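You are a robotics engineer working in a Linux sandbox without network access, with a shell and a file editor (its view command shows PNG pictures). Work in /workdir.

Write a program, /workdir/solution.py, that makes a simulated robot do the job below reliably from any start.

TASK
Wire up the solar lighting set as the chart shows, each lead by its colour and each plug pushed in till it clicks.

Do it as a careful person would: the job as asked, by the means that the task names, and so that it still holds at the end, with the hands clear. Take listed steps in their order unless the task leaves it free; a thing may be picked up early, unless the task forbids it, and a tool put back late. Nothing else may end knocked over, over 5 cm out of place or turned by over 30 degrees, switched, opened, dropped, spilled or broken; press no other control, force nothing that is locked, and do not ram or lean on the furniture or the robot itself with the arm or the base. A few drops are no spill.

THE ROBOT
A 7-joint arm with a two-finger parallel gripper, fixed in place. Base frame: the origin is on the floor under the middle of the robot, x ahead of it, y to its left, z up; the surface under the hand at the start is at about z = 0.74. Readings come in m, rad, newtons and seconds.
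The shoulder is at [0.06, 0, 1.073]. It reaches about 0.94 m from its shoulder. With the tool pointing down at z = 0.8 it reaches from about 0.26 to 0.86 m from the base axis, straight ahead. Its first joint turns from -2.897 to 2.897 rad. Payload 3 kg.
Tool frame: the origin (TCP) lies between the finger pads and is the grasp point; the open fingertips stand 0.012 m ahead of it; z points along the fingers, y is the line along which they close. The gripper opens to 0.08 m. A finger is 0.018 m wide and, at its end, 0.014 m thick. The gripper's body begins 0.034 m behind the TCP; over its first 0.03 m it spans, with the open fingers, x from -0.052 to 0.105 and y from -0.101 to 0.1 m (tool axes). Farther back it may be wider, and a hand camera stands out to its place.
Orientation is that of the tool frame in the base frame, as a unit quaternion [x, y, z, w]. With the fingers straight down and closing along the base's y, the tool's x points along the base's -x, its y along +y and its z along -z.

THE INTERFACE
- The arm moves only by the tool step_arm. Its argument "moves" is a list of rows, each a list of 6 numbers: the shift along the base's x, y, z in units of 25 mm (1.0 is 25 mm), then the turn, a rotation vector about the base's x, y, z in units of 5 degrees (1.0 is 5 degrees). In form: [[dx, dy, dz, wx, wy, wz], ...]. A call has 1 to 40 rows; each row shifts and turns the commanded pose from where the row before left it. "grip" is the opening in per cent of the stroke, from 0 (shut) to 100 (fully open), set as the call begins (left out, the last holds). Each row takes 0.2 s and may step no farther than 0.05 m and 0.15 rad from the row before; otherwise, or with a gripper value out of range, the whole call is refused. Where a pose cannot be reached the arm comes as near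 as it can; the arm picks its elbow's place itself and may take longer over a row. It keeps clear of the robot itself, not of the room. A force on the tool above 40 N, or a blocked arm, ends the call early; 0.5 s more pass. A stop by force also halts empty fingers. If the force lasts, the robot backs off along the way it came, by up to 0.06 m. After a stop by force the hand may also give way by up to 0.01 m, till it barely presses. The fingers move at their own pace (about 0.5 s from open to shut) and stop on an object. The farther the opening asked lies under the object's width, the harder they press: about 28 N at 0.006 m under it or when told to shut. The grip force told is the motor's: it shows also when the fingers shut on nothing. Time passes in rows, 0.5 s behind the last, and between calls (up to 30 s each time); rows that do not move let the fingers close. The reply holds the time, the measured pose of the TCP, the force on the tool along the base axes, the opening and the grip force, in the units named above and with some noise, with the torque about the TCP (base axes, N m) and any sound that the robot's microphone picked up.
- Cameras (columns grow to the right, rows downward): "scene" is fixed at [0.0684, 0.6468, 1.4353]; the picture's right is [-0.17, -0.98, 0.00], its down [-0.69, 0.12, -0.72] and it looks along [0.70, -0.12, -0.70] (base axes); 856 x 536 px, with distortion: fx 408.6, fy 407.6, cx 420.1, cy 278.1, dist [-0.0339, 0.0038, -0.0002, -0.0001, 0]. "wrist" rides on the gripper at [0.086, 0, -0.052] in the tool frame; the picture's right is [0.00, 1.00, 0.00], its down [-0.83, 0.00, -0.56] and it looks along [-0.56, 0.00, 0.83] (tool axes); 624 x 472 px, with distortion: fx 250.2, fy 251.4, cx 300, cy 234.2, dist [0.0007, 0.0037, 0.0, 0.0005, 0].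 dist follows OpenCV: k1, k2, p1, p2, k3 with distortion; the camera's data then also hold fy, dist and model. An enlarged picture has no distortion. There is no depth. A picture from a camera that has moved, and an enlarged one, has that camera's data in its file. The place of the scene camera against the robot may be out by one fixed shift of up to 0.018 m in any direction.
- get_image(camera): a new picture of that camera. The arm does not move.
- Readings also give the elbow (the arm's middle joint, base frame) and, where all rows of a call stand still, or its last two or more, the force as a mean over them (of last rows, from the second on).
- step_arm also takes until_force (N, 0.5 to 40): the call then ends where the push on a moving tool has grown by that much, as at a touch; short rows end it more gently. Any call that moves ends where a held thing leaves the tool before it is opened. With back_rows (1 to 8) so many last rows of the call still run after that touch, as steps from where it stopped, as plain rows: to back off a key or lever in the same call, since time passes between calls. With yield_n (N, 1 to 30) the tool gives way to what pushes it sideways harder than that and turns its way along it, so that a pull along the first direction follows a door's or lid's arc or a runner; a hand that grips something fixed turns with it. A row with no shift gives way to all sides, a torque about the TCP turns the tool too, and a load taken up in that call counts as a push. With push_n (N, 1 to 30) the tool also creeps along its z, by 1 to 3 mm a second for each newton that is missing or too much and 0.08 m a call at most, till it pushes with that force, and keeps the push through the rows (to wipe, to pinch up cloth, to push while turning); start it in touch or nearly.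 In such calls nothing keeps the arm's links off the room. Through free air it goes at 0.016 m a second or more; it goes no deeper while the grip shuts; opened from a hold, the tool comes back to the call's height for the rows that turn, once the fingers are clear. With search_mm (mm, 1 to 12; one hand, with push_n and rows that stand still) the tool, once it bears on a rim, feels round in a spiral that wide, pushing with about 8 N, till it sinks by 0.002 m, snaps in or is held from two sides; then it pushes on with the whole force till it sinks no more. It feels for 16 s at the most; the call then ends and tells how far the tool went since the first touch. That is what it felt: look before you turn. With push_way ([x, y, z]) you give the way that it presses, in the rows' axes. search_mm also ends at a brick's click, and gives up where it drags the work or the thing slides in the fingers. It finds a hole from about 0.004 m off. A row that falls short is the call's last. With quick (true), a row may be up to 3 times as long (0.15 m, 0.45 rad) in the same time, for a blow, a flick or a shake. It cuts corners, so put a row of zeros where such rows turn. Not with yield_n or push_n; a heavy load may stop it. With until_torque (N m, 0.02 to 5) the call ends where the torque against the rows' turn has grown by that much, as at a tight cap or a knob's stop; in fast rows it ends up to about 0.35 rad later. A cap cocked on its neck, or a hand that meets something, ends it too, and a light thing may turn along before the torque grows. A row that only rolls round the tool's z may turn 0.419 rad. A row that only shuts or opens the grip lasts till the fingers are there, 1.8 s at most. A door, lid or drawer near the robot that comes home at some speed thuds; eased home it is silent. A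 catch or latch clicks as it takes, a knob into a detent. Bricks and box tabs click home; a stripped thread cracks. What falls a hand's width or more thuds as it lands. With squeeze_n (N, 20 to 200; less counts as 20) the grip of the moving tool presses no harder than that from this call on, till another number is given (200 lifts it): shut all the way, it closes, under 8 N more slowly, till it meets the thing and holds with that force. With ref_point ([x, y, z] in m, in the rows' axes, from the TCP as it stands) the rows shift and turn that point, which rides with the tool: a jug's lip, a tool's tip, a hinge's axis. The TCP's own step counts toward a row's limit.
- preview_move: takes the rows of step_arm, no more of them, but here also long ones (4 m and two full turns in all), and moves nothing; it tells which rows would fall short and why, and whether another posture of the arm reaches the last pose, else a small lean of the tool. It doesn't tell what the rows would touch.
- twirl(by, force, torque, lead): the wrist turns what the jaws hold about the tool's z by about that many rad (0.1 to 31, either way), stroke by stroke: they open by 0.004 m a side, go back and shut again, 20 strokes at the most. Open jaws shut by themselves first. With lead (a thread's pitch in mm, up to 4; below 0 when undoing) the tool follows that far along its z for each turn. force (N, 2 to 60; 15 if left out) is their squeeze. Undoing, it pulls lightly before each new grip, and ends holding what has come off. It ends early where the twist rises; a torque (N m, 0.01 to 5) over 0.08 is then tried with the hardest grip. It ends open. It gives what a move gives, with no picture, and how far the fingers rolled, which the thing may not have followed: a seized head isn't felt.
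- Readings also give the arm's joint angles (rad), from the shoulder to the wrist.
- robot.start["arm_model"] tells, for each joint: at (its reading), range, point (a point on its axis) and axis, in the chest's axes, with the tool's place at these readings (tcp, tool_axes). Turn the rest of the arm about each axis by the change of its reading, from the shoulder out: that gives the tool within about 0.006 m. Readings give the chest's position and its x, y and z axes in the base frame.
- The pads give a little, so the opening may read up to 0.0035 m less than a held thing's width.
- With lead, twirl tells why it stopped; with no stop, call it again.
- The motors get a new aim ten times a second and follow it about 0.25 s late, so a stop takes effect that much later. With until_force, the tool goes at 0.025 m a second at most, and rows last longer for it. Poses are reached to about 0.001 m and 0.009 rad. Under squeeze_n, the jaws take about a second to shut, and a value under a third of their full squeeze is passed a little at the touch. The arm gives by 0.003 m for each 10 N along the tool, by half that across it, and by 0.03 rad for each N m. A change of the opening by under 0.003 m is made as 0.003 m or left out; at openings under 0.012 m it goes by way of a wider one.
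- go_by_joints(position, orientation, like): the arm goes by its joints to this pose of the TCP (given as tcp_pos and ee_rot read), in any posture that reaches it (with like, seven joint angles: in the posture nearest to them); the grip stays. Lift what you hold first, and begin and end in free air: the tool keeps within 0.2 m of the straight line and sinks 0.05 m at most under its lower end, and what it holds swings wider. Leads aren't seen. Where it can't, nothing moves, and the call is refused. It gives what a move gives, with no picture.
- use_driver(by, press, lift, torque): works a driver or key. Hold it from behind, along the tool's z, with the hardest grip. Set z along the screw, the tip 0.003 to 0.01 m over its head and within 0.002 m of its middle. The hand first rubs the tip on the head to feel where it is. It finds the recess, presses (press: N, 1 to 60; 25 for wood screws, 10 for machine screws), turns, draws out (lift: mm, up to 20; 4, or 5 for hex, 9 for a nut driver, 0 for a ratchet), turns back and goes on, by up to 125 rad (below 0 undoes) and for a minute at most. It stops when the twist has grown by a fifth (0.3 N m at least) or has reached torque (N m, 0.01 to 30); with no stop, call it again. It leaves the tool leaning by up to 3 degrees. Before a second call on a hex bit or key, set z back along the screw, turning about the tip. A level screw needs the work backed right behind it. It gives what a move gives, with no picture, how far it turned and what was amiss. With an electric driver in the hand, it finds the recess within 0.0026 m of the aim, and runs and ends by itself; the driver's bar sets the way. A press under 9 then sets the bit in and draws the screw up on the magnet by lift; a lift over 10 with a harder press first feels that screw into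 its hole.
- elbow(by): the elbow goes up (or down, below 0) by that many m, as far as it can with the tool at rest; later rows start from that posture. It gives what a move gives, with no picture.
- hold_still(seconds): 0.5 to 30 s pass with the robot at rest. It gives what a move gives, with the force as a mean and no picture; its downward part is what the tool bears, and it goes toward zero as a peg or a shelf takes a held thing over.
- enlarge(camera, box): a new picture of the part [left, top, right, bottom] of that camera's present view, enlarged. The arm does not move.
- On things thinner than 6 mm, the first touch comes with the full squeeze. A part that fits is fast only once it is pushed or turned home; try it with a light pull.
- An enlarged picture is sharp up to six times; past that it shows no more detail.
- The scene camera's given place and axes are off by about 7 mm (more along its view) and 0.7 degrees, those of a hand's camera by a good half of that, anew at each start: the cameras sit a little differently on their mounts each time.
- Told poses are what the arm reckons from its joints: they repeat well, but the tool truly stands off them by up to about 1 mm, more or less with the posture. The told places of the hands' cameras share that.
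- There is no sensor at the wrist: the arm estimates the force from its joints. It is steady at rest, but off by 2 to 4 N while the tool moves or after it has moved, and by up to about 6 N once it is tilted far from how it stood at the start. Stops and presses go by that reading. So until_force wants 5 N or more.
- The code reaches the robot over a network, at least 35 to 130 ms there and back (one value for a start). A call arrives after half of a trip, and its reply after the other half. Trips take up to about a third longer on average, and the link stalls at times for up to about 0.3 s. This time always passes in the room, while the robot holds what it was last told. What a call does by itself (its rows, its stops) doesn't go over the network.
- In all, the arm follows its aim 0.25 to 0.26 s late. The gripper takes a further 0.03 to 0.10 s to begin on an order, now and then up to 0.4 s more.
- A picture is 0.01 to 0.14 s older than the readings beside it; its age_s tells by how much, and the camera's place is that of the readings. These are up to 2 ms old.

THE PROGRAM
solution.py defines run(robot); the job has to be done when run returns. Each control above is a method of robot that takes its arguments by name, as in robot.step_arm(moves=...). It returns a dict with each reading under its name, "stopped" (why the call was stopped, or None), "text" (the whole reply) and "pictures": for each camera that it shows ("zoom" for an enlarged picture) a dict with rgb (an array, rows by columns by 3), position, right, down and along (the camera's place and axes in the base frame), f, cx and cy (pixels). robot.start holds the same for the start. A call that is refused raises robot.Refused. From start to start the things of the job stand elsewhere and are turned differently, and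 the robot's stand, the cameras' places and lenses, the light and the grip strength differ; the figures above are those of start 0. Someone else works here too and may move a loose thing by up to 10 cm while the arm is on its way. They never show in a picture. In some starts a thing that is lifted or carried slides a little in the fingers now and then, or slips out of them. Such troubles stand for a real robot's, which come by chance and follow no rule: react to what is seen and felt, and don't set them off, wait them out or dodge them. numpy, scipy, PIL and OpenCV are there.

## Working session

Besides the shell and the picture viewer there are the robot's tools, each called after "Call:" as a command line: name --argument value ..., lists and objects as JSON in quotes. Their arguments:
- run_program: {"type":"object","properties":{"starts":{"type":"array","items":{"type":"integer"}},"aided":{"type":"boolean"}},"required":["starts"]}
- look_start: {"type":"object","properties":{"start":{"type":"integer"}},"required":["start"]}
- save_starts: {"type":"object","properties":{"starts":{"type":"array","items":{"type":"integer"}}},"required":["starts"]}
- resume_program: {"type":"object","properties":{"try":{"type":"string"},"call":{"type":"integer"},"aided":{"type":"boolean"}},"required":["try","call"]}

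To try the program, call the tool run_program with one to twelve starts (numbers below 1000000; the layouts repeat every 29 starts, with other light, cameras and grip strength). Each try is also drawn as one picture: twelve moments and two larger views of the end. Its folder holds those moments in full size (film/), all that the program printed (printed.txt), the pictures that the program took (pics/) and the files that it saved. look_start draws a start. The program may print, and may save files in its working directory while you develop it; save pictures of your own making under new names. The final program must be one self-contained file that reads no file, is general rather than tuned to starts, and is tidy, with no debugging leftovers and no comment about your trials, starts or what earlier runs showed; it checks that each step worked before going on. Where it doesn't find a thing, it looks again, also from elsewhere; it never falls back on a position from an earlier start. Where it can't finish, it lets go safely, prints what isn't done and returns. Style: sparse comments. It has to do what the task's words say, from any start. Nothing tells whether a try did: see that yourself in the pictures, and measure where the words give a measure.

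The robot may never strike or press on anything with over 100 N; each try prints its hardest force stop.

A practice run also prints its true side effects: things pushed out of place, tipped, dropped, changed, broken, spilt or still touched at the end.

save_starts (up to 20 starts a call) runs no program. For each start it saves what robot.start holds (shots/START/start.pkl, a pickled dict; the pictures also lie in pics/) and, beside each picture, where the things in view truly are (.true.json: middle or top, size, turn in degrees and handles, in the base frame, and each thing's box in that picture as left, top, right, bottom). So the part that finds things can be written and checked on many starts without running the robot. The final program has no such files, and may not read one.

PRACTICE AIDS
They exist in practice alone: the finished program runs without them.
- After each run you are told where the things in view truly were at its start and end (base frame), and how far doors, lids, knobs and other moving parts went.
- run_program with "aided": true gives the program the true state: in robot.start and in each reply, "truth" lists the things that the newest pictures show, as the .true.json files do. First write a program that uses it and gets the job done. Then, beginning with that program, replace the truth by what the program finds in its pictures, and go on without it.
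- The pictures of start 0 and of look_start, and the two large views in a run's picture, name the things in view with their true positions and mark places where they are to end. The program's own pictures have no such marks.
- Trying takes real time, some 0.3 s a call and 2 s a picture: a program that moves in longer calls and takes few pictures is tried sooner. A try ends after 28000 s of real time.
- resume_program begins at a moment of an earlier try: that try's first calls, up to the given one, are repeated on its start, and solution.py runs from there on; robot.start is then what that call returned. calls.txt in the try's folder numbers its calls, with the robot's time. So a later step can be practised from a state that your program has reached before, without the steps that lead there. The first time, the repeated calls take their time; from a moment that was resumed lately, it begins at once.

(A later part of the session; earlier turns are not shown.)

Call:
run_program --starts '[203,204,205,206,207,208,209,210,211,212,213,214]' --aided false

```text
start 203: the program ran to its end; ended at 446 s after 277 calls; force stops 0; side effects: none; picture: runs/032_start203/film.png
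truly, at the start (base frame, m): yellow lead middle [0.515, -0.214, 0.743]; yellow plug middle [0.61, -0.155, 0.746], turned -78.0 degrees; yellow plug middle [0.626, -0.233, 0.746], turned -79.0 degrees; yellow lead middle [0.526, 0.265, 0.743]; yellow plug middle [0.634, 0.297, 0.746], turned -95.0 degrees; yellow plug middle [0.628, 0.217, 0.746], turned -95.0 degrees; red lead middle [0.526, 0.118, 0.743]; red plug middle [0.639, 0.117, 0.746], turned -112.0 degrees; red plug middle [0.609, 0.042, 0.746], turned -112.0 degrees; white lead middle [0.486, -0.28, 0.745]; white plug middle [0.596, -0.295, 0.747], turned -118.0 degrees; white plug middle [0.562, -0.366, 0.746], turned -121.0 degrees; white lead middle [0.565, -0.107, 0.743]; white plug middle [0.662, -0.064, 0.746], turned -79.0 degrees; white plug middle [0.678, -0.142, 0.746], turned -79.0 degrees
truly, at the end (base frame, m): yellow lead middle [0.622, 0.08, 0.761]; yellow plug middle [0.726, 0.118, 0.78], turned -90.0 degrees; yellow plug middle [0.726, 0.04, 0.78], turned -90.0 degrees; yellow lead middle [0.623, 0.201, 0.76]; yellow plug middle [0.726, 0.245, 0.78], turned -90.0 degrees; yellow plug middle [0.726, 0.162, 0.78], turned -90.0 degrees; red lead middle [0.626, -0.086, 0.759]; red plug middle [0.726, -0.01, 0.78], turned -90.0 degrees; red plug middle [0.726, -0.16, 0.78], turned -90.0 degrees; white lead middle [0.623, -0.326, 0.76]; white plug middle [0.726, -0.292, 0.78], turned -90.0 degrees; white plug middle [0.726, -0.365, 0.78], turned -90.0 degrees; white lead middle [0.63, -0.144, 0.759]; white plug middle [0.725, -0.06, 0.779], turned -89.0 degrees; white plug middle [0.726, -0.248, 0.78], turned -90.0 degrees
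All five leads are wired as the chart shows.

start 204: the program ran to its end; ended at 530 s after 310 calls; force stops 0; side effects: none; picture: runs/032_start204/film.png
truly, at the start (base frame, m): yellow lead middle [0.495, -0.288, 0.745]; yellow plug middle [0.599, -0.257, 0.746], turned 116.0 degrees; yellow plug middle [0.574, -0.324, 0.748], turned 54.0 degrees; yellow lead middle [0.521, 0.18, 0.743]; yellow plug middle [0.632, 0.16, 0.746], turned -121.0 degrees; yellow plug middle [0.591, 0.091, 0.746], turned -121.0 degrees; red lead middle [0.561, -0.114, 0.744]; red plug middle [0.662, -0.081, 0.746], turned -91.0 degrees; red plug middle [0.669, -0.13, 0.746], turned -81.0 degrees; white lead middle [0.49, -0.489, 0.743]; white plug middle [0.559, -0.4, 0.746], turned -59.0 degrees; white plug middle [0.6, -0.468, 0.746], turned -59.0 degrees; white lead middle [0.539, -0.166, 0.743]; white plug middle [0.643, -0.113, 0.746], turned -80.0 degrees; white plug middle [0.644, -0.192, 0.746], turned -83.0 degrees
truly, at the end (base frame, m): yellow lead middle [0.628, -0.021, 0.772]; yellow plug middle [0.726, -0.06, 0.779], turned 90.0 degrees; yellow plug middle [0.726, 0.018, 0.78], turned 90.0 degrees; yellow lead middle [0.623, 0.107, 0.76]; yellow plug middle [0.726, 0.145, 0.78], turned -90.0 degrees; yellow plug middle [0.726, 0.062, 0.78], turned -90.0 degrees; red lead middle [0.626, -0.184, 0.759]; red plug middle [0.726, -0.11, 0.78], turned -90.0 degrees; red plug middle [0.726, -0.26, 0.78], turned -90.0 degrees; white lead middle [0.623, -0.432, 0.76]; white plug middle [0.726, -0.392, 0.78], turned -90.0 degrees; white plug middle [0.726, -0.465, 0.78], turned -90.0 degrees; white lead middle [0.63, -0.252, 0.758];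 white plug middle [0.726, -0.16, 0.78], turned -90.0 degrees; white plug middle [0.726, -0.348, 0.78], turned -90.0 degrees
All five leads are wired as the chart shows.

start 205: the program ran to its end; ended at 734 s after 409 calls; force stops 0; side effects: none; picture: runs/032_start205/film.png
truly, at the start (base frame, m): yellow lead middle [0.515, 0.335, 0.743]; yellow plug middle [0.6, 0.408, 0.746], turned -69.0 degrees; yellow plug middle [0.628, 0.333, 0.746], turned -70.0 degrees; yellow lead middle [0.224, 0.627, 0.743]; yellow plug middle [0.301, 0.709, 0.746], turned -64.0 degrees; yellow plug middle [0.336, 0.638, 0.746], turned -64.0 degrees; red lead middle [0.39, 0.412, 0.744]; red plug middle [0.372, 0.528, 0.746], turned -9.0 degrees; red plug middle [0.45, 0.501, 0.746], turned -10.0 degrees; white lead middle [0.685, 0.167, 0.743]; white plug middle [0.744, 0.263, 0.746], turned -52.0 degrees; white plug middle [0.793, 0.2, 0.746], turned -52.0 degrees; white lead middle [0.471, 0.384, 0.746]; white plug middle [0.503, 0.493, 0.746], turned -35.0 degrees; white plug middle [0.565, 0.443, 0.747], turned -37.0 degrees
truly, at the end (base frame, m): yellow lead middle [0.422, 0.533, 0.756]; yellow plug middle [0.465, 0.632, 0.78], turned -45.0 degrees; yellow plug middle [0.52, 0.577, 0.78], turned -45.0 degrees; yellow lead middle [0.333, 0.618, 0.76]; yellow plug middle [0.375, 0.722, 0.78], turned -45.0 degrees; yellow plug middle [0.434, 0.663, 0.779], turned -46.0 degrees; red lead middle [0.546, 0.416, 0.777]; red plug middle [0.556, 0.541, 0.78], turned -45.0 degrees; red plug middle [0.662, 0.435, 0.78], turned -45.0 degrees; white lead middle [0.706, 0.245, 0.761]; white plug middle [0.755, 0.342, 0.78], turned -45.0 degrees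; white plug middle [0.807, 0.29, 0.78], turned -45.0 degrees; white lead middle [0.596, 0.368, 0.76]; white plug middle [0.591, 0.506, 0.78], turned -46.0 degrees; white plug middle [0.724, 0.373, 0.78], turned -45.0 degrees
All five leads are wired as the chart shows.

start 206: the program ran to its end; ended at 647 s after 350 calls; force stops 0; side effects: none; picture: runs/032_start206/film.png
truly, at the start (base frame, m): yellow lead middle [0.486, -0.099, 0.744]; yellow plug middle [0.597, -0.115, 0.747], turned -114.0 degrees; yellow plug middle [0.562, -0.18, 0.746], turned -117.0 degrees; yellow lead middle [0.445, 0.085, 0.743]; yellow plug middle [0.545, 0.136, 0.746], turned -84.0 degrees; yellow plug middle [0.556, 0.055, 0.747], turned -86.0 degrees; red lead middle [0.567, 0.065, 0.743]; red plug middle [0.665, 0.12, 0.746], turned -81.0 degrees; red plug middle [0.678, 0.041, 0.746], turned -81.0 degrees; white lead middle [0.507, -0.327, 0.743]; white plug middle [0.619, -0.337, 0.746], turned -116.0 degrees; white plug middle [0.584, -0.409, 0.746], turned -116.0 degrees; white lead middle [0.575, -0.104, 0.743]; white plug middle [0.664, -0.041, 0.746], turned -82.0 degrees; white plug middle [0.689, -0.118, 0.746], turned -75.0 degrees
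truly, at the end (base frame, m): yellow lead middle [0.622, 0.152, 0.759]; yellow plug middle [0.726, 0.195, 0.78], turned -90.0 degrees; yellow plug middle [0.726, 0.112, 0.78], turned -90.0 degrees; yellow lead middle [0.623, 0.035, 0.758]; yellow plug middle [0.726, 0.068, 0.779], turned -91.0 degrees; yellow plug middle [0.726, -0.01, 0.78], turned -90.0 degrees; red lead middle [0.628, -0.136, 0.769]; red plug middle [0.726, -0.06, 0.78], turned -90.0 degrees; red plug middle [0.726, -0.21, 0.78], turned -90.0 degrees; white lead middle [0.623, -0.376, 0.76]; white plug middle [0.726, -0.342, 0.78], turned -90.0 degrees; white plug middle [0.726, -0.415, 0.78], turned -90.0 degrees; white lead middle [0.631, -0.203, 0.758]; white plug middle [0.726, -0.11, 0.78], turned -90.0 degrees; white plug middle [0.726, -0.298, 0.78], turned -90.0 degrees
All five leads are wired as the chart shows.

start 207: the program ran to its end; ended at 688 s after 382 calls; force stops 0; side effects: none; picture: runs/032_start207/film.png
truly, at the start (base frame, m): yellow lead middle [0.573, 0.315, 0.743]; yellow plug middle [0.621, 0.417, 0.746], turned -46.0 degrees; yellow plug middle [0.676, 0.36, 0.746], turned -46.0 degrees; yellow lead middle [0.233, 0.647, 0.743]; yellow plug middle [0.286, 0.746, 0.746], turned -49.0 degrees; yellow plug middle [0.339, 0.686, 0.746], turned -49.0 degrees; red lead middle [0.299, 0.566, 0.743]; red plug middle [0.381, 0.643, 0.746], turned -67.0 degrees; red plug middle [0.411, 0.569, 0.746], turned -67.0 degrees; white lead middle [0.699, 0.137, 0.743]; white plug middle [0.708, 0.249, 0.746], turned -25.0 degrees; white plug middle [0.78, 0.215, 0.746], turned -25.0 degrees; white lead middle [0.45, 0.354, 0.743]; white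 plug middle [0.474, 0.464, 0.746], turned -33.0 degrees; white plug middle [0.541, 0.42, 0.746], turned -33.0 degrees
truly, at the end (base frame, m): yellow lead middle [0.42, 0.531, 0.759]; yellow plug middle [0.465, 0.632, 0.78], turned -45.0 degrees; yellow plug middle [0.52, 0.577, 0.779], turned -45.0 degrees; yellow lead middle [0.332, 0.62, 0.76]; yellow plug middle [0.375, 0.722, 0.78], turned -45.0 degrees; yellow plug middle [0.434, 0.663, 0.78], turned -45.0 degrees; red lead middle [0.539, 0.417, 0.759]; red plug middle [0.556, 0.541, 0.78], turned -45.0 degrees; red plug middle [0.662, 0.435, 0.78], turned -45.0 degrees; white lead middle [0.71, 0.241, 0.76]; white plug middle [0.755, 0.342, 0.78], turned -45.0 degrees; white plug middle [0.807, 0.29, 0.78], turned -45.0 degrees; white lead middle [0.591, 0.371, 0.759]; white plug middle [0.591, 0.506, 0.78], turned -45.0 degrees; white plug middle [0.724, 0.373, 0.78], turned -45.0 degrees
All five leads are wired as the chart shows.

start 208: the program ran to its end; ended at 558 s after 330 calls; force stops 0; side effects: none; picture: runs/032_start208/film.png
truly, at the start (base frame, m): yellow lead middle [0.476, 0.257, 0.743]; yellow plug middle [0.515, 0.363, 0.746], turned -41.0 degrees; yellow plug middle [0.574, 0.311, 0.747], turned -41.0 degrees; yellow lead middle [0.228, 0.535, 0.743]; yellow plug middle [0.303, 0.618, 0.746], turned -63.0 degrees; yellow plug middle [0.339, 0.548, 0.746], turned -63.0 degrees; red lead middle [0.42, 0.446, 0.743]; red plug middle [0.443, 0.557, 0.746], turned -32.0 degrees; red plug middle [0.51, 0.514, 0.746], turned -32.0 degrees; white lead middle [0.672, 0.187, 0.743]; white plug middle [0.741, 0.276, 0.746], turned -58.0 degrees; white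 plug middle [0.783, 0.209, 0.746], turned -58.0 degrees; white lead middle [0.604, 0.291, 0.743]; white plug middle [0.625, 0.401, 0.746], turned -32.0 degrees; white plug middle [0.693, 0.359, 0.746], turned -32.0 degrees
truly, at the end (base frame, m): yellow lead middle [0.457, 0.494, 0.76]; yellow plug middle [0.5, 0.597, 0.78], turned -45.0 degrees; yellow plug middle [0.556, 0.541, 0.78], turned -45.0 degrees; yellow lead middle [0.365, 0.587, 0.759]; yellow plug middle [0.41, 0.686, 0.78], turned -46.0 degrees; yellow plug middle [0.469, 0.628, 0.78], turned -45.0 degrees; red lead middle [0.572, 0.383, 0.759]; red plug middle [0.591, 0.506, 0.779], turned -45.0 degrees; red plug middle [0.697, 0.4, 0.78], turned -45.0 degrees; white lead middle [0.742, 0.21, 0.76]; white plug middle [0.79, 0.307, 0.78], turned -45.0 degrees; white plug middle [0.842, 0.255, 0.78], turned -44.0 degrees; white lead middle [0.625, 0.337, 0.759]; white plug middle [0.626, 0.471, 0.78], turned -45.0 degrees; white plug middle [0.759, 0.338, 0.78], turned -45.0 degrees
All five leads are wired as the chart shows.

start 209: the program ran to its end; ended at 638 s after 354 calls; force stops 0; side effects: none; picture: runs/032_start209/film.png
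truly, at the start (base frame, m): yellow lead middle [0.491, -0.17, 0.743]; yellow plug middle [0.599, -0.137, 0.746], turned -94.0 degrees; yellow plug middle [0.593, -0.217, 0.746], turned -94.0 degrees; yellow lead middle [0.483, 0.133, 0.743]; yellow plug middle [0.59, 0.169, 0.746], turned -92.0 degrees; yellow plug middle [0.587, 0.09, 0.746], turned -92.0 degrees; red lead middle [0.574, 0.033, 0.743]; red plug middle [0.68, 0.069, 0.746], turned -92.0 degrees; red plug middle [0.678, -0.011, 0.746], turned -92.0 degrees; white lead middle [0.528, -0.334, 0.743]; white plug middle [0.631, -0.288, 0.746], turned -87.0 degrees; white plug middle [0.636, -0.367, 0.746], turned -87.0 degrees; white lead middle [0.577, -0.136, 0.744]; white plug middle [0.684, -0.098, 0.746], turned -92.0 degrees; white plug middle [0.681, -0.179, 0.746], turned -92.0 degrees
truly, at the end (base frame, m): yellow lead middle [0.622, -0.019, 0.759]; yellow plug middle [0.726, 0.018, 0.78], turned -90.0 degrees; yellow plug middle [0.726, -0.06, 0.78], turned -90.0 degrees; yellow lead middle [0.623, 0.106, 0.76]; yellow plug middle [0.726, 0.145, 0.78], turned -90.0 degrees; yellow plug middle [0.726, 0.062, 0.78], turned -90.0 degrees; red lead middle [0.628, -0.183, 0.756]; red plug middle [0.726, -0.11, 0.78], turned -90.0 degrees; red plug middle [0.726, -0.26, 0.78], turned -90.0 degrees; white lead middle [0.623, -0.431, 0.76]; white plug middle [0.726, -0.392, 0.78], turned -90.0 degrees; white plug middle [0.726, -0.465, 0.78], turned -90.0 degrees; white lead middle [0.631, -0.261, 0.759]; white plug middle [0.726, -0.16, 0.78], turned -90.0 degrees; white plug middle [0.726, -0.348, 0.78], turned -90.0 degrees
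All five leads are wired as the chart shows.

start 210: the program ran to its end; ended at 762 s after 407 calls; force stops 0; side effects: none; picture: runs/032_start210/film.png
truly, at the start (base frame, m): yellow lead middle [0.497, -0.24, 0.743]; yellow plug middle [0.589, -0.176, 0.746], turned -76.0 degrees; yellow plug middle [0.609, -0.253, 0.746], turned -76.0 degrees; yellow lead middle [0.512, 0.21, 0.743]; yellow plug middle [0.624, 0.196, 0.746], turned -118.0 degrees; yellow plug middle [0.586, 0.125, 0.747], turned -118.0 degrees; red lead middle [0.584, 0.093, 0.743]; red plug middle [0.682, 0.148, 0.746], turned -82.0 degrees; red plug middle [0.694, 0.069, 0.746], turned -82.0 degrees; white lead middle [0.493, -0.349, 0.743]; white plug middle [0.606, -0.345, 0.746], turned -109.0 degrees; white plug middle [0.58, -0.42, 0.746], turned -109.0 degrees; white lead middle [0.584, -0.019, 0.743]; white plug middle [0.691, 0.015, 0.746], turned -93.0 degrees; white plug middle [0.687, -0.065, 0.746], turned -93.0 degrees
truly, at the end (base frame, m): yellow lead middle [0.626, 0.031, 0.76]; yellow plug middle [0.726, 0.068, 0.78], turned -90.0 degrees; yellow plug middle [0.726, -0.01, 0.78], turned -90.0 degrees; yellow lead middle [0.626, 0.153, 0.758]; yellow plug middle [0.726, 0.195, 0.78], turned -90.0 degrees; yellow plug middle [0.726, 0.112, 0.78], turned -90.0 degrees; red lead middle [0.629, -0.135, 0.772]; red plug middle [0.726, -0.06, 0.78], turned -90.0 degrees; red plug middle [0.726, -0.21, 0.78], turned -90.0 degrees; white lead middle [0.623, -0.376, 0.76]; white plug middle [0.726, -0.342, 0.78], turned -90.0 degrees; white plug middle [0.726, -0.415, 0.78], turned -90.0 degrees; white lead middle [0.632, -0.205, 0.756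]; white plug middle [0.725, -0.11, 0.779], turned -89.0 degrees; white plug middle [0.726, -0.298, 0.78], turned -90.0 degrees
All five leads are wired as the chart shows.

start 211: the program ran to its end; ended at 604 s after 342 calls; force stops 0; side effects: none; picture: runs/032_start211/film.png
truly, at the start (base frame, m): yellow lead middle [0.494, -0.138, 0.743]; yellow plug middle [0.606, -0.137, 0.746], turned -111.0 degrees; yellow plug middle [0.578, -0.212, 0.746], turned -111.0 degrees; yellow lead middle [0.403, 0.242, 0.743]; yellow plug middle [0.515, 0.24, 0.746], turned -112.0 degrees; yellow plug middle [0.486, 0.166, 0.746], turned -112.0 degrees; red lead middle [0.479, 0.036, 0.744]; red plug middle [0.566, 0.107, 0.746], turned -70.0 degrees; red plug middle [0.592, 0.032, 0.747], turned -72.0 degrees; white lead middle [0.436, -0.25, 0.743]; white plug middle [0.547, -0.264, 0.746], turned -118.0 degrees; white plug middle [0.51, -0.335, 0.746], turned -118.0 degrees; white lead middle [0.487, -0.03, 0.744]; white plug middle [0.598, -0.009, 0.746], turned -100.0 degrees; white plug middle [0.583, -0.087, 0.746], turned -102.0 degrees
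truly, at the end (base frame, m): yellow lead middle [0.572, 0.078, 0.76]; yellow plug middle [0.676, 0.118, 0.78], turned -90.0 degrees; yellow plug middle [0.676, 0.04, 0.78], turned -90.0 degrees; yellow lead middle [0.573, 0.207, 0.76]; yellow plug middle [0.676, 0.245, 0.78], turned -90.0 degrees; yellow plug middle [0.676, 0.162, 0.78], turned -90.0 degrees; red lead middle [0.576, -0.086, 0.759]; red plug middle [0.676, -0.01, 0.78], turned -90.0 degrees; red plug middle [0.676, -0.16, 0.78], turned -90.0 degrees; white lead middle [0.573, -0.326, 0.76]; white plug middle [0.676, -0.292, 0.78], turned -90.0 degrees; white plug middle [0.676, -0.365, 0.78], turned -90.0 degrees; white lead middle [0.579, -0.157, 0.761]; white plug middle [0.676, -0.06, 0.78], turned -90.0 degrees; white plug middle [0.676, -0.248, 0.78], turned -90.0 degrees
All five leads are wired as the chart shows.

start 212: the program ran to its end; ended at 696 s after 365 calls; force stops 0; side effects: none; picture: runs/032_start212/film.png
truly, at the start (base frame, m): yellow lead middle [0.518, -0.363, 0.744]; yellow plug middle [0.621, -0.322, 0.746], turned -86.0 degrees; yellow plug middle [0.626, -0.4, 0.747], turned -95.0 degrees; yellow lead middle [0.569, 0.062, 0.743]; yellow plug middle [0.657, 0.131, 0.746], turned -73.0 degrees; yellow plug middle [0.681, 0.055, 0.746], turned -73.0 degrees; red lead middle [0.58, -0.078, 0.743]; red plug middle [0.664, -0.001, 0.746], turned -67.0 degrees; red plug middle [0.691, -0.076, 0.746], turned -69.0 degrees; white lead middle [0.572, -0.449, 0.743]; white plug middle [0.682, -0.47, 0.746], turned -122.0 degrees; white plug middle [0.641, -0.538, 0.746], turned -121.0 degrees; white lead middle [0.524, -0.129, 0.744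]; white plug middle [0.639, -0.134, 0.747], turned -107.0 degrees; white plug middle [0.603, -0.206, 0.746], turned -112.0 degrees
truly, at the end (base frame, m): yellow lead middle [0.622, 0.051, 0.761]; yellow plug middle [0.726, 0.095, 0.78], turned -90.0 degrees; yellow plug middle [0.726, 0.012, 0.78], turned -90.0 degrees; yellow lead middle [0.622, -0.073, 0.761]; yellow plug middle [0.726, -0.032, 0.78], turned -90.0 degrees; yellow plug middle [0.726, -0.11, 0.78], turned -90.0 degrees; red lead middle [0.628, -0.234, 0.766]; red plug middle [0.726, -0.16, 0.78], turned -90.0 degrees; red plug middle [0.726, -0.31, 0.78], turned -90.0 degrees; white lead middle [0.624, -0.484, 0.759]; white plug middle [0.726, -0.442, 0.779], turned -90.0 degrees; white plug middle [0.726, -0.515, 0.78], turned -90.0 degrees; white lead middle [0.63, -0.303, 0.759]; white plug middle [0.726, -0.21, 0.78], turned -90.0 degrees; white plug middle [0.726, -0.398, 0.78], turned -90.0 degrees
All five leads are wired as the chart shows.

start 213: the program ran to its end; ended at 787 s after 447 calls; force stops 0; side effects: none; picture: runs/032_start213/film.png
truly, at the start (base frame, m): yellow lead middle [0.54, -0.309, 0.744]; yellow plug middle [0.619, -0.229, 0.746], turned -63.0 degrees; yellow plug middle [0.653, -0.301, 0.746], turned -66.0 degrees; yellow lead middle [0.556, 0.177, 0.743]; yellow plug middle [0.666, 0.201, 0.746], turned -98.0 degrees; yellow plug middle [0.655, 0.122, 0.746], turned -98.0 degrees; red lead middle [0.576, -0.002, 0.743]; red plug middle [0.671, 0.059, 0.746], turned -78.0 degrees; red plug middle [0.688, -0.019, 0.746], turned -78.0 degrees; white lead middle [0.558, -0.383, 0.744]; white plug middle [0.676, -0.391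, 0.746], turned -110.0 degrees; white plug middle [0.636, -0.448, 0.746], turned -106.0 degrees; white lead middle [0.537, -0.14, 0.743]; white plug middle [0.642, -0.1, 0.746], turned -90.0 degrees; white plug middle [0.642, -0.179, 0.746], turned -90.0 degrees
truly, at the end (base frame, m): yellow lead middle [0.622, 0.026, 0.76]; yellow plug middle [0.726, 0.068, 0.78], turned -90.0 degrees; yellow plug middle [0.726, -0.01, 0.78], turned -90.0 degrees; yellow lead middle [0.623, 0.156, 0.759]; yellow plug middle [0.726, 0.195, 0.78], turned -90.0 degrees; yellow plug middle [0.726, 0.112, 0.78], turned -90.0 degrees; red lead middle [0.627, -0.133, 0.758]; red plug middle [0.726, -0.06, 0.78], turned -90.0 degrees; red plug middle [0.726, -0.21, 0.78], turned -90.0 degrees; white lead middle [0.628, -0.394, 0.762]; white plug middle [0.726, -0.342, 0.78], turned -90.0 degrees; white plug middle [0.726, -0.415, 0.78], turned -89.0 degrees; white lead middle [0.629, -0.204, 0.761]; white plug middle [0.726, -0.11, 0.779], turned -91.0 degrees; white plug middle [0.726, -0.298, 0.78], turned -90.0 degrees
All five leads are wired as the chart shows.

start 214: the program ran to its end; ended at 633 s after 370 calls; force stops 0; side effects: none; picture: runs/032_start214/film.png
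truly, at the start (base frame, m): yellow lead middle [0.534, 0.268, 0.743]; yellow plug middle [0.605, 0.355, 0.746], turned -60.0 degrees; yellow plug middle [0.645, 0.286, 0.746], turned -60.0 degrees; yellow lead middle [0.224, 0.614, 0.743]; yellow plug middle [0.281, 0.711, 0.746], turned -51.0 degrees; yellow plug middle [0.331, 0.649, 0.746], turned -51.0 degrees; red lead middle [0.451, 0.433, 0.743]; red plug middle [0.488, 0.54, 0.746], turned -37.0 degrees; red plug middle [0.548, 0.489, 0.746], turned -41.0 degrees; white lead middle [0.715, 0.15, 0.743]; white plug middle [0.695, 0.261, 0.746], turned -11.0 degrees; white plug middle [0.773, 0.246, 0.746], turned -11.0 degrees; white lead middle [0.469, 0.408, 0.744]; white plug middle [0.519, 0.506, 0.746], turned -45.0 degrees; white plug middle [0.571, 0.457, 0.746], turned -47.0 degrees
truly, at the end (base frame, m): yellow lead middle [0.426, 0.533, 0.755]; yellow plug middle [0.465, 0.632, 0.78], turned -45.0 degrees; yellow plug middle [0.52, 0.577, 0.779], turned -46.0 degrees; yellow lead middle [0.332, 0.619, 0.76]; yellow plug middle [0.375, 0.722, 0.78], turned -45.0 degrees; yellow plug middle [0.434, 0.663, 0.78], turned -45.0 degrees; red lead middle [0.54, 0.417, 0.758]; red plug middle [0.556, 0.541, 0.779], turned -47.0 degrees; red plug middle [0.662, 0.435, 0.78], turned -45.0 degrees; white lead middle [0.711, 0.241, 0.759]; white plug middle [0.755, 0.342, 0.78], turned -45.0 degrees; white plug middle [0.807, 0.29, 0.779], turned -45.0 degrees; white lead middle [0.592, 0.372, 0.76]; white plug middle [0.591, 0.506, 0.78], turned -45.0 degrees; white plug middle [0.724, 0.373, 0.78], turned -45.0 degrees
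All five leads are wired as the chart shows.
```

View /workdir/runs/032_start204/film.png

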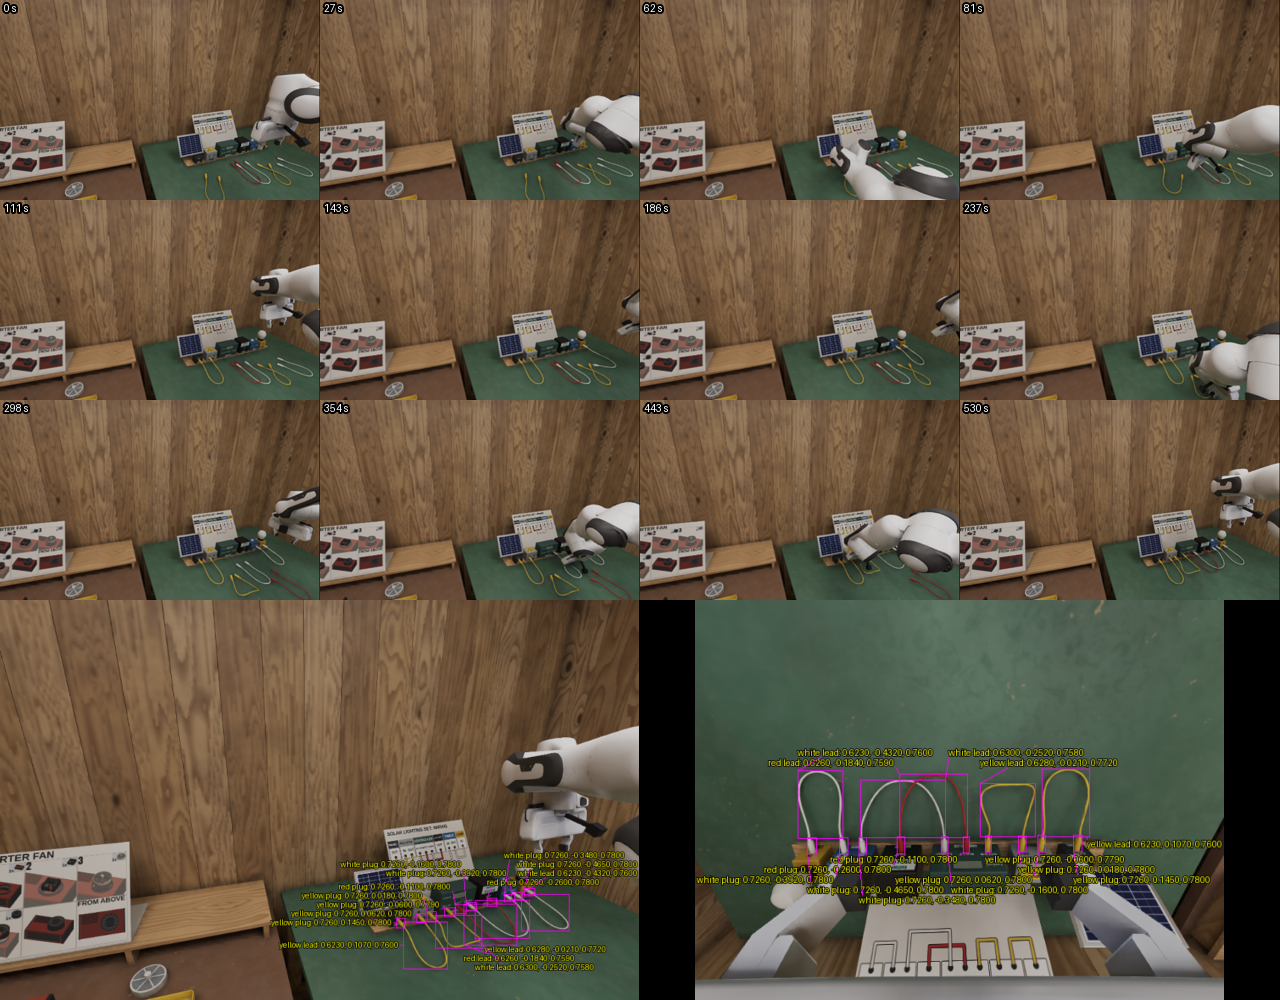

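```bash
cd /workdir && ls runs/032_start204 runs/032_start204/film && for s in 203 204 205 206 207 208 209 210 211 212 213 214; do echo -n "$s: "; grep -c . runs/032_start$s/calls.txt | tr '\n' ' '; cat runs/032_start$s/printed.txt; done; head -20 runs/032_start204/calls.txt
```

```text
runs/032_start204:
calls.txt
film
film.png
pics
printed.txt
solution.py

runs/032_start204/film:
00_0s.png
01_27s.png
02_62s.png
03_81s.png
04_111s.png
05_143s.png
06_186s.png
07_237s.png
08_298s.png
09_354s.png
10_443s.png
11_530s.png
203: 277 All five leads are wired as the chart shows.
204: 310 All five leads are wired as the chart shows.
205: 409 All five leads are wired as the chart shows.
206: 350 All five leads are wired as the chart shows.
207: 382 All five leads are wired as the chart shows.
208: 330 All five leads are wired as the chart shows.
209: 354 All five leads are wired as the chart shows.
210: 407 All five leads are wired as the chart shows.
211: 342 All five leads are wired as the chart shows.
212: 365 All five leads are wired as the chart shows.
213: 447 All five leads are wired as the chart shows.
214: 370 All five leads are wired as the chart shows.
1 1.2 s step_arm
2 1.3 s get_image
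3 1.4 s preview_move
4 3.0 s step_arm
5 6.4 s go_by_joints
6 7.2 s step_arm
7 7.3 s get_image
8 9.8 s step_arm
9 9.8 s enlarge
10 12.5 s step_arm
11 12.6 s enlarge
12 15.5 s step_arm
13 15.6 s enlarge
14 17.4 s step_arm
15 17.5 s enlarge
16 20.4 s step_arm
17 20.5 s enlarge
18 22.4 s step_arm
19 22.5 s enlarge
20 25.2 s step_arm
```

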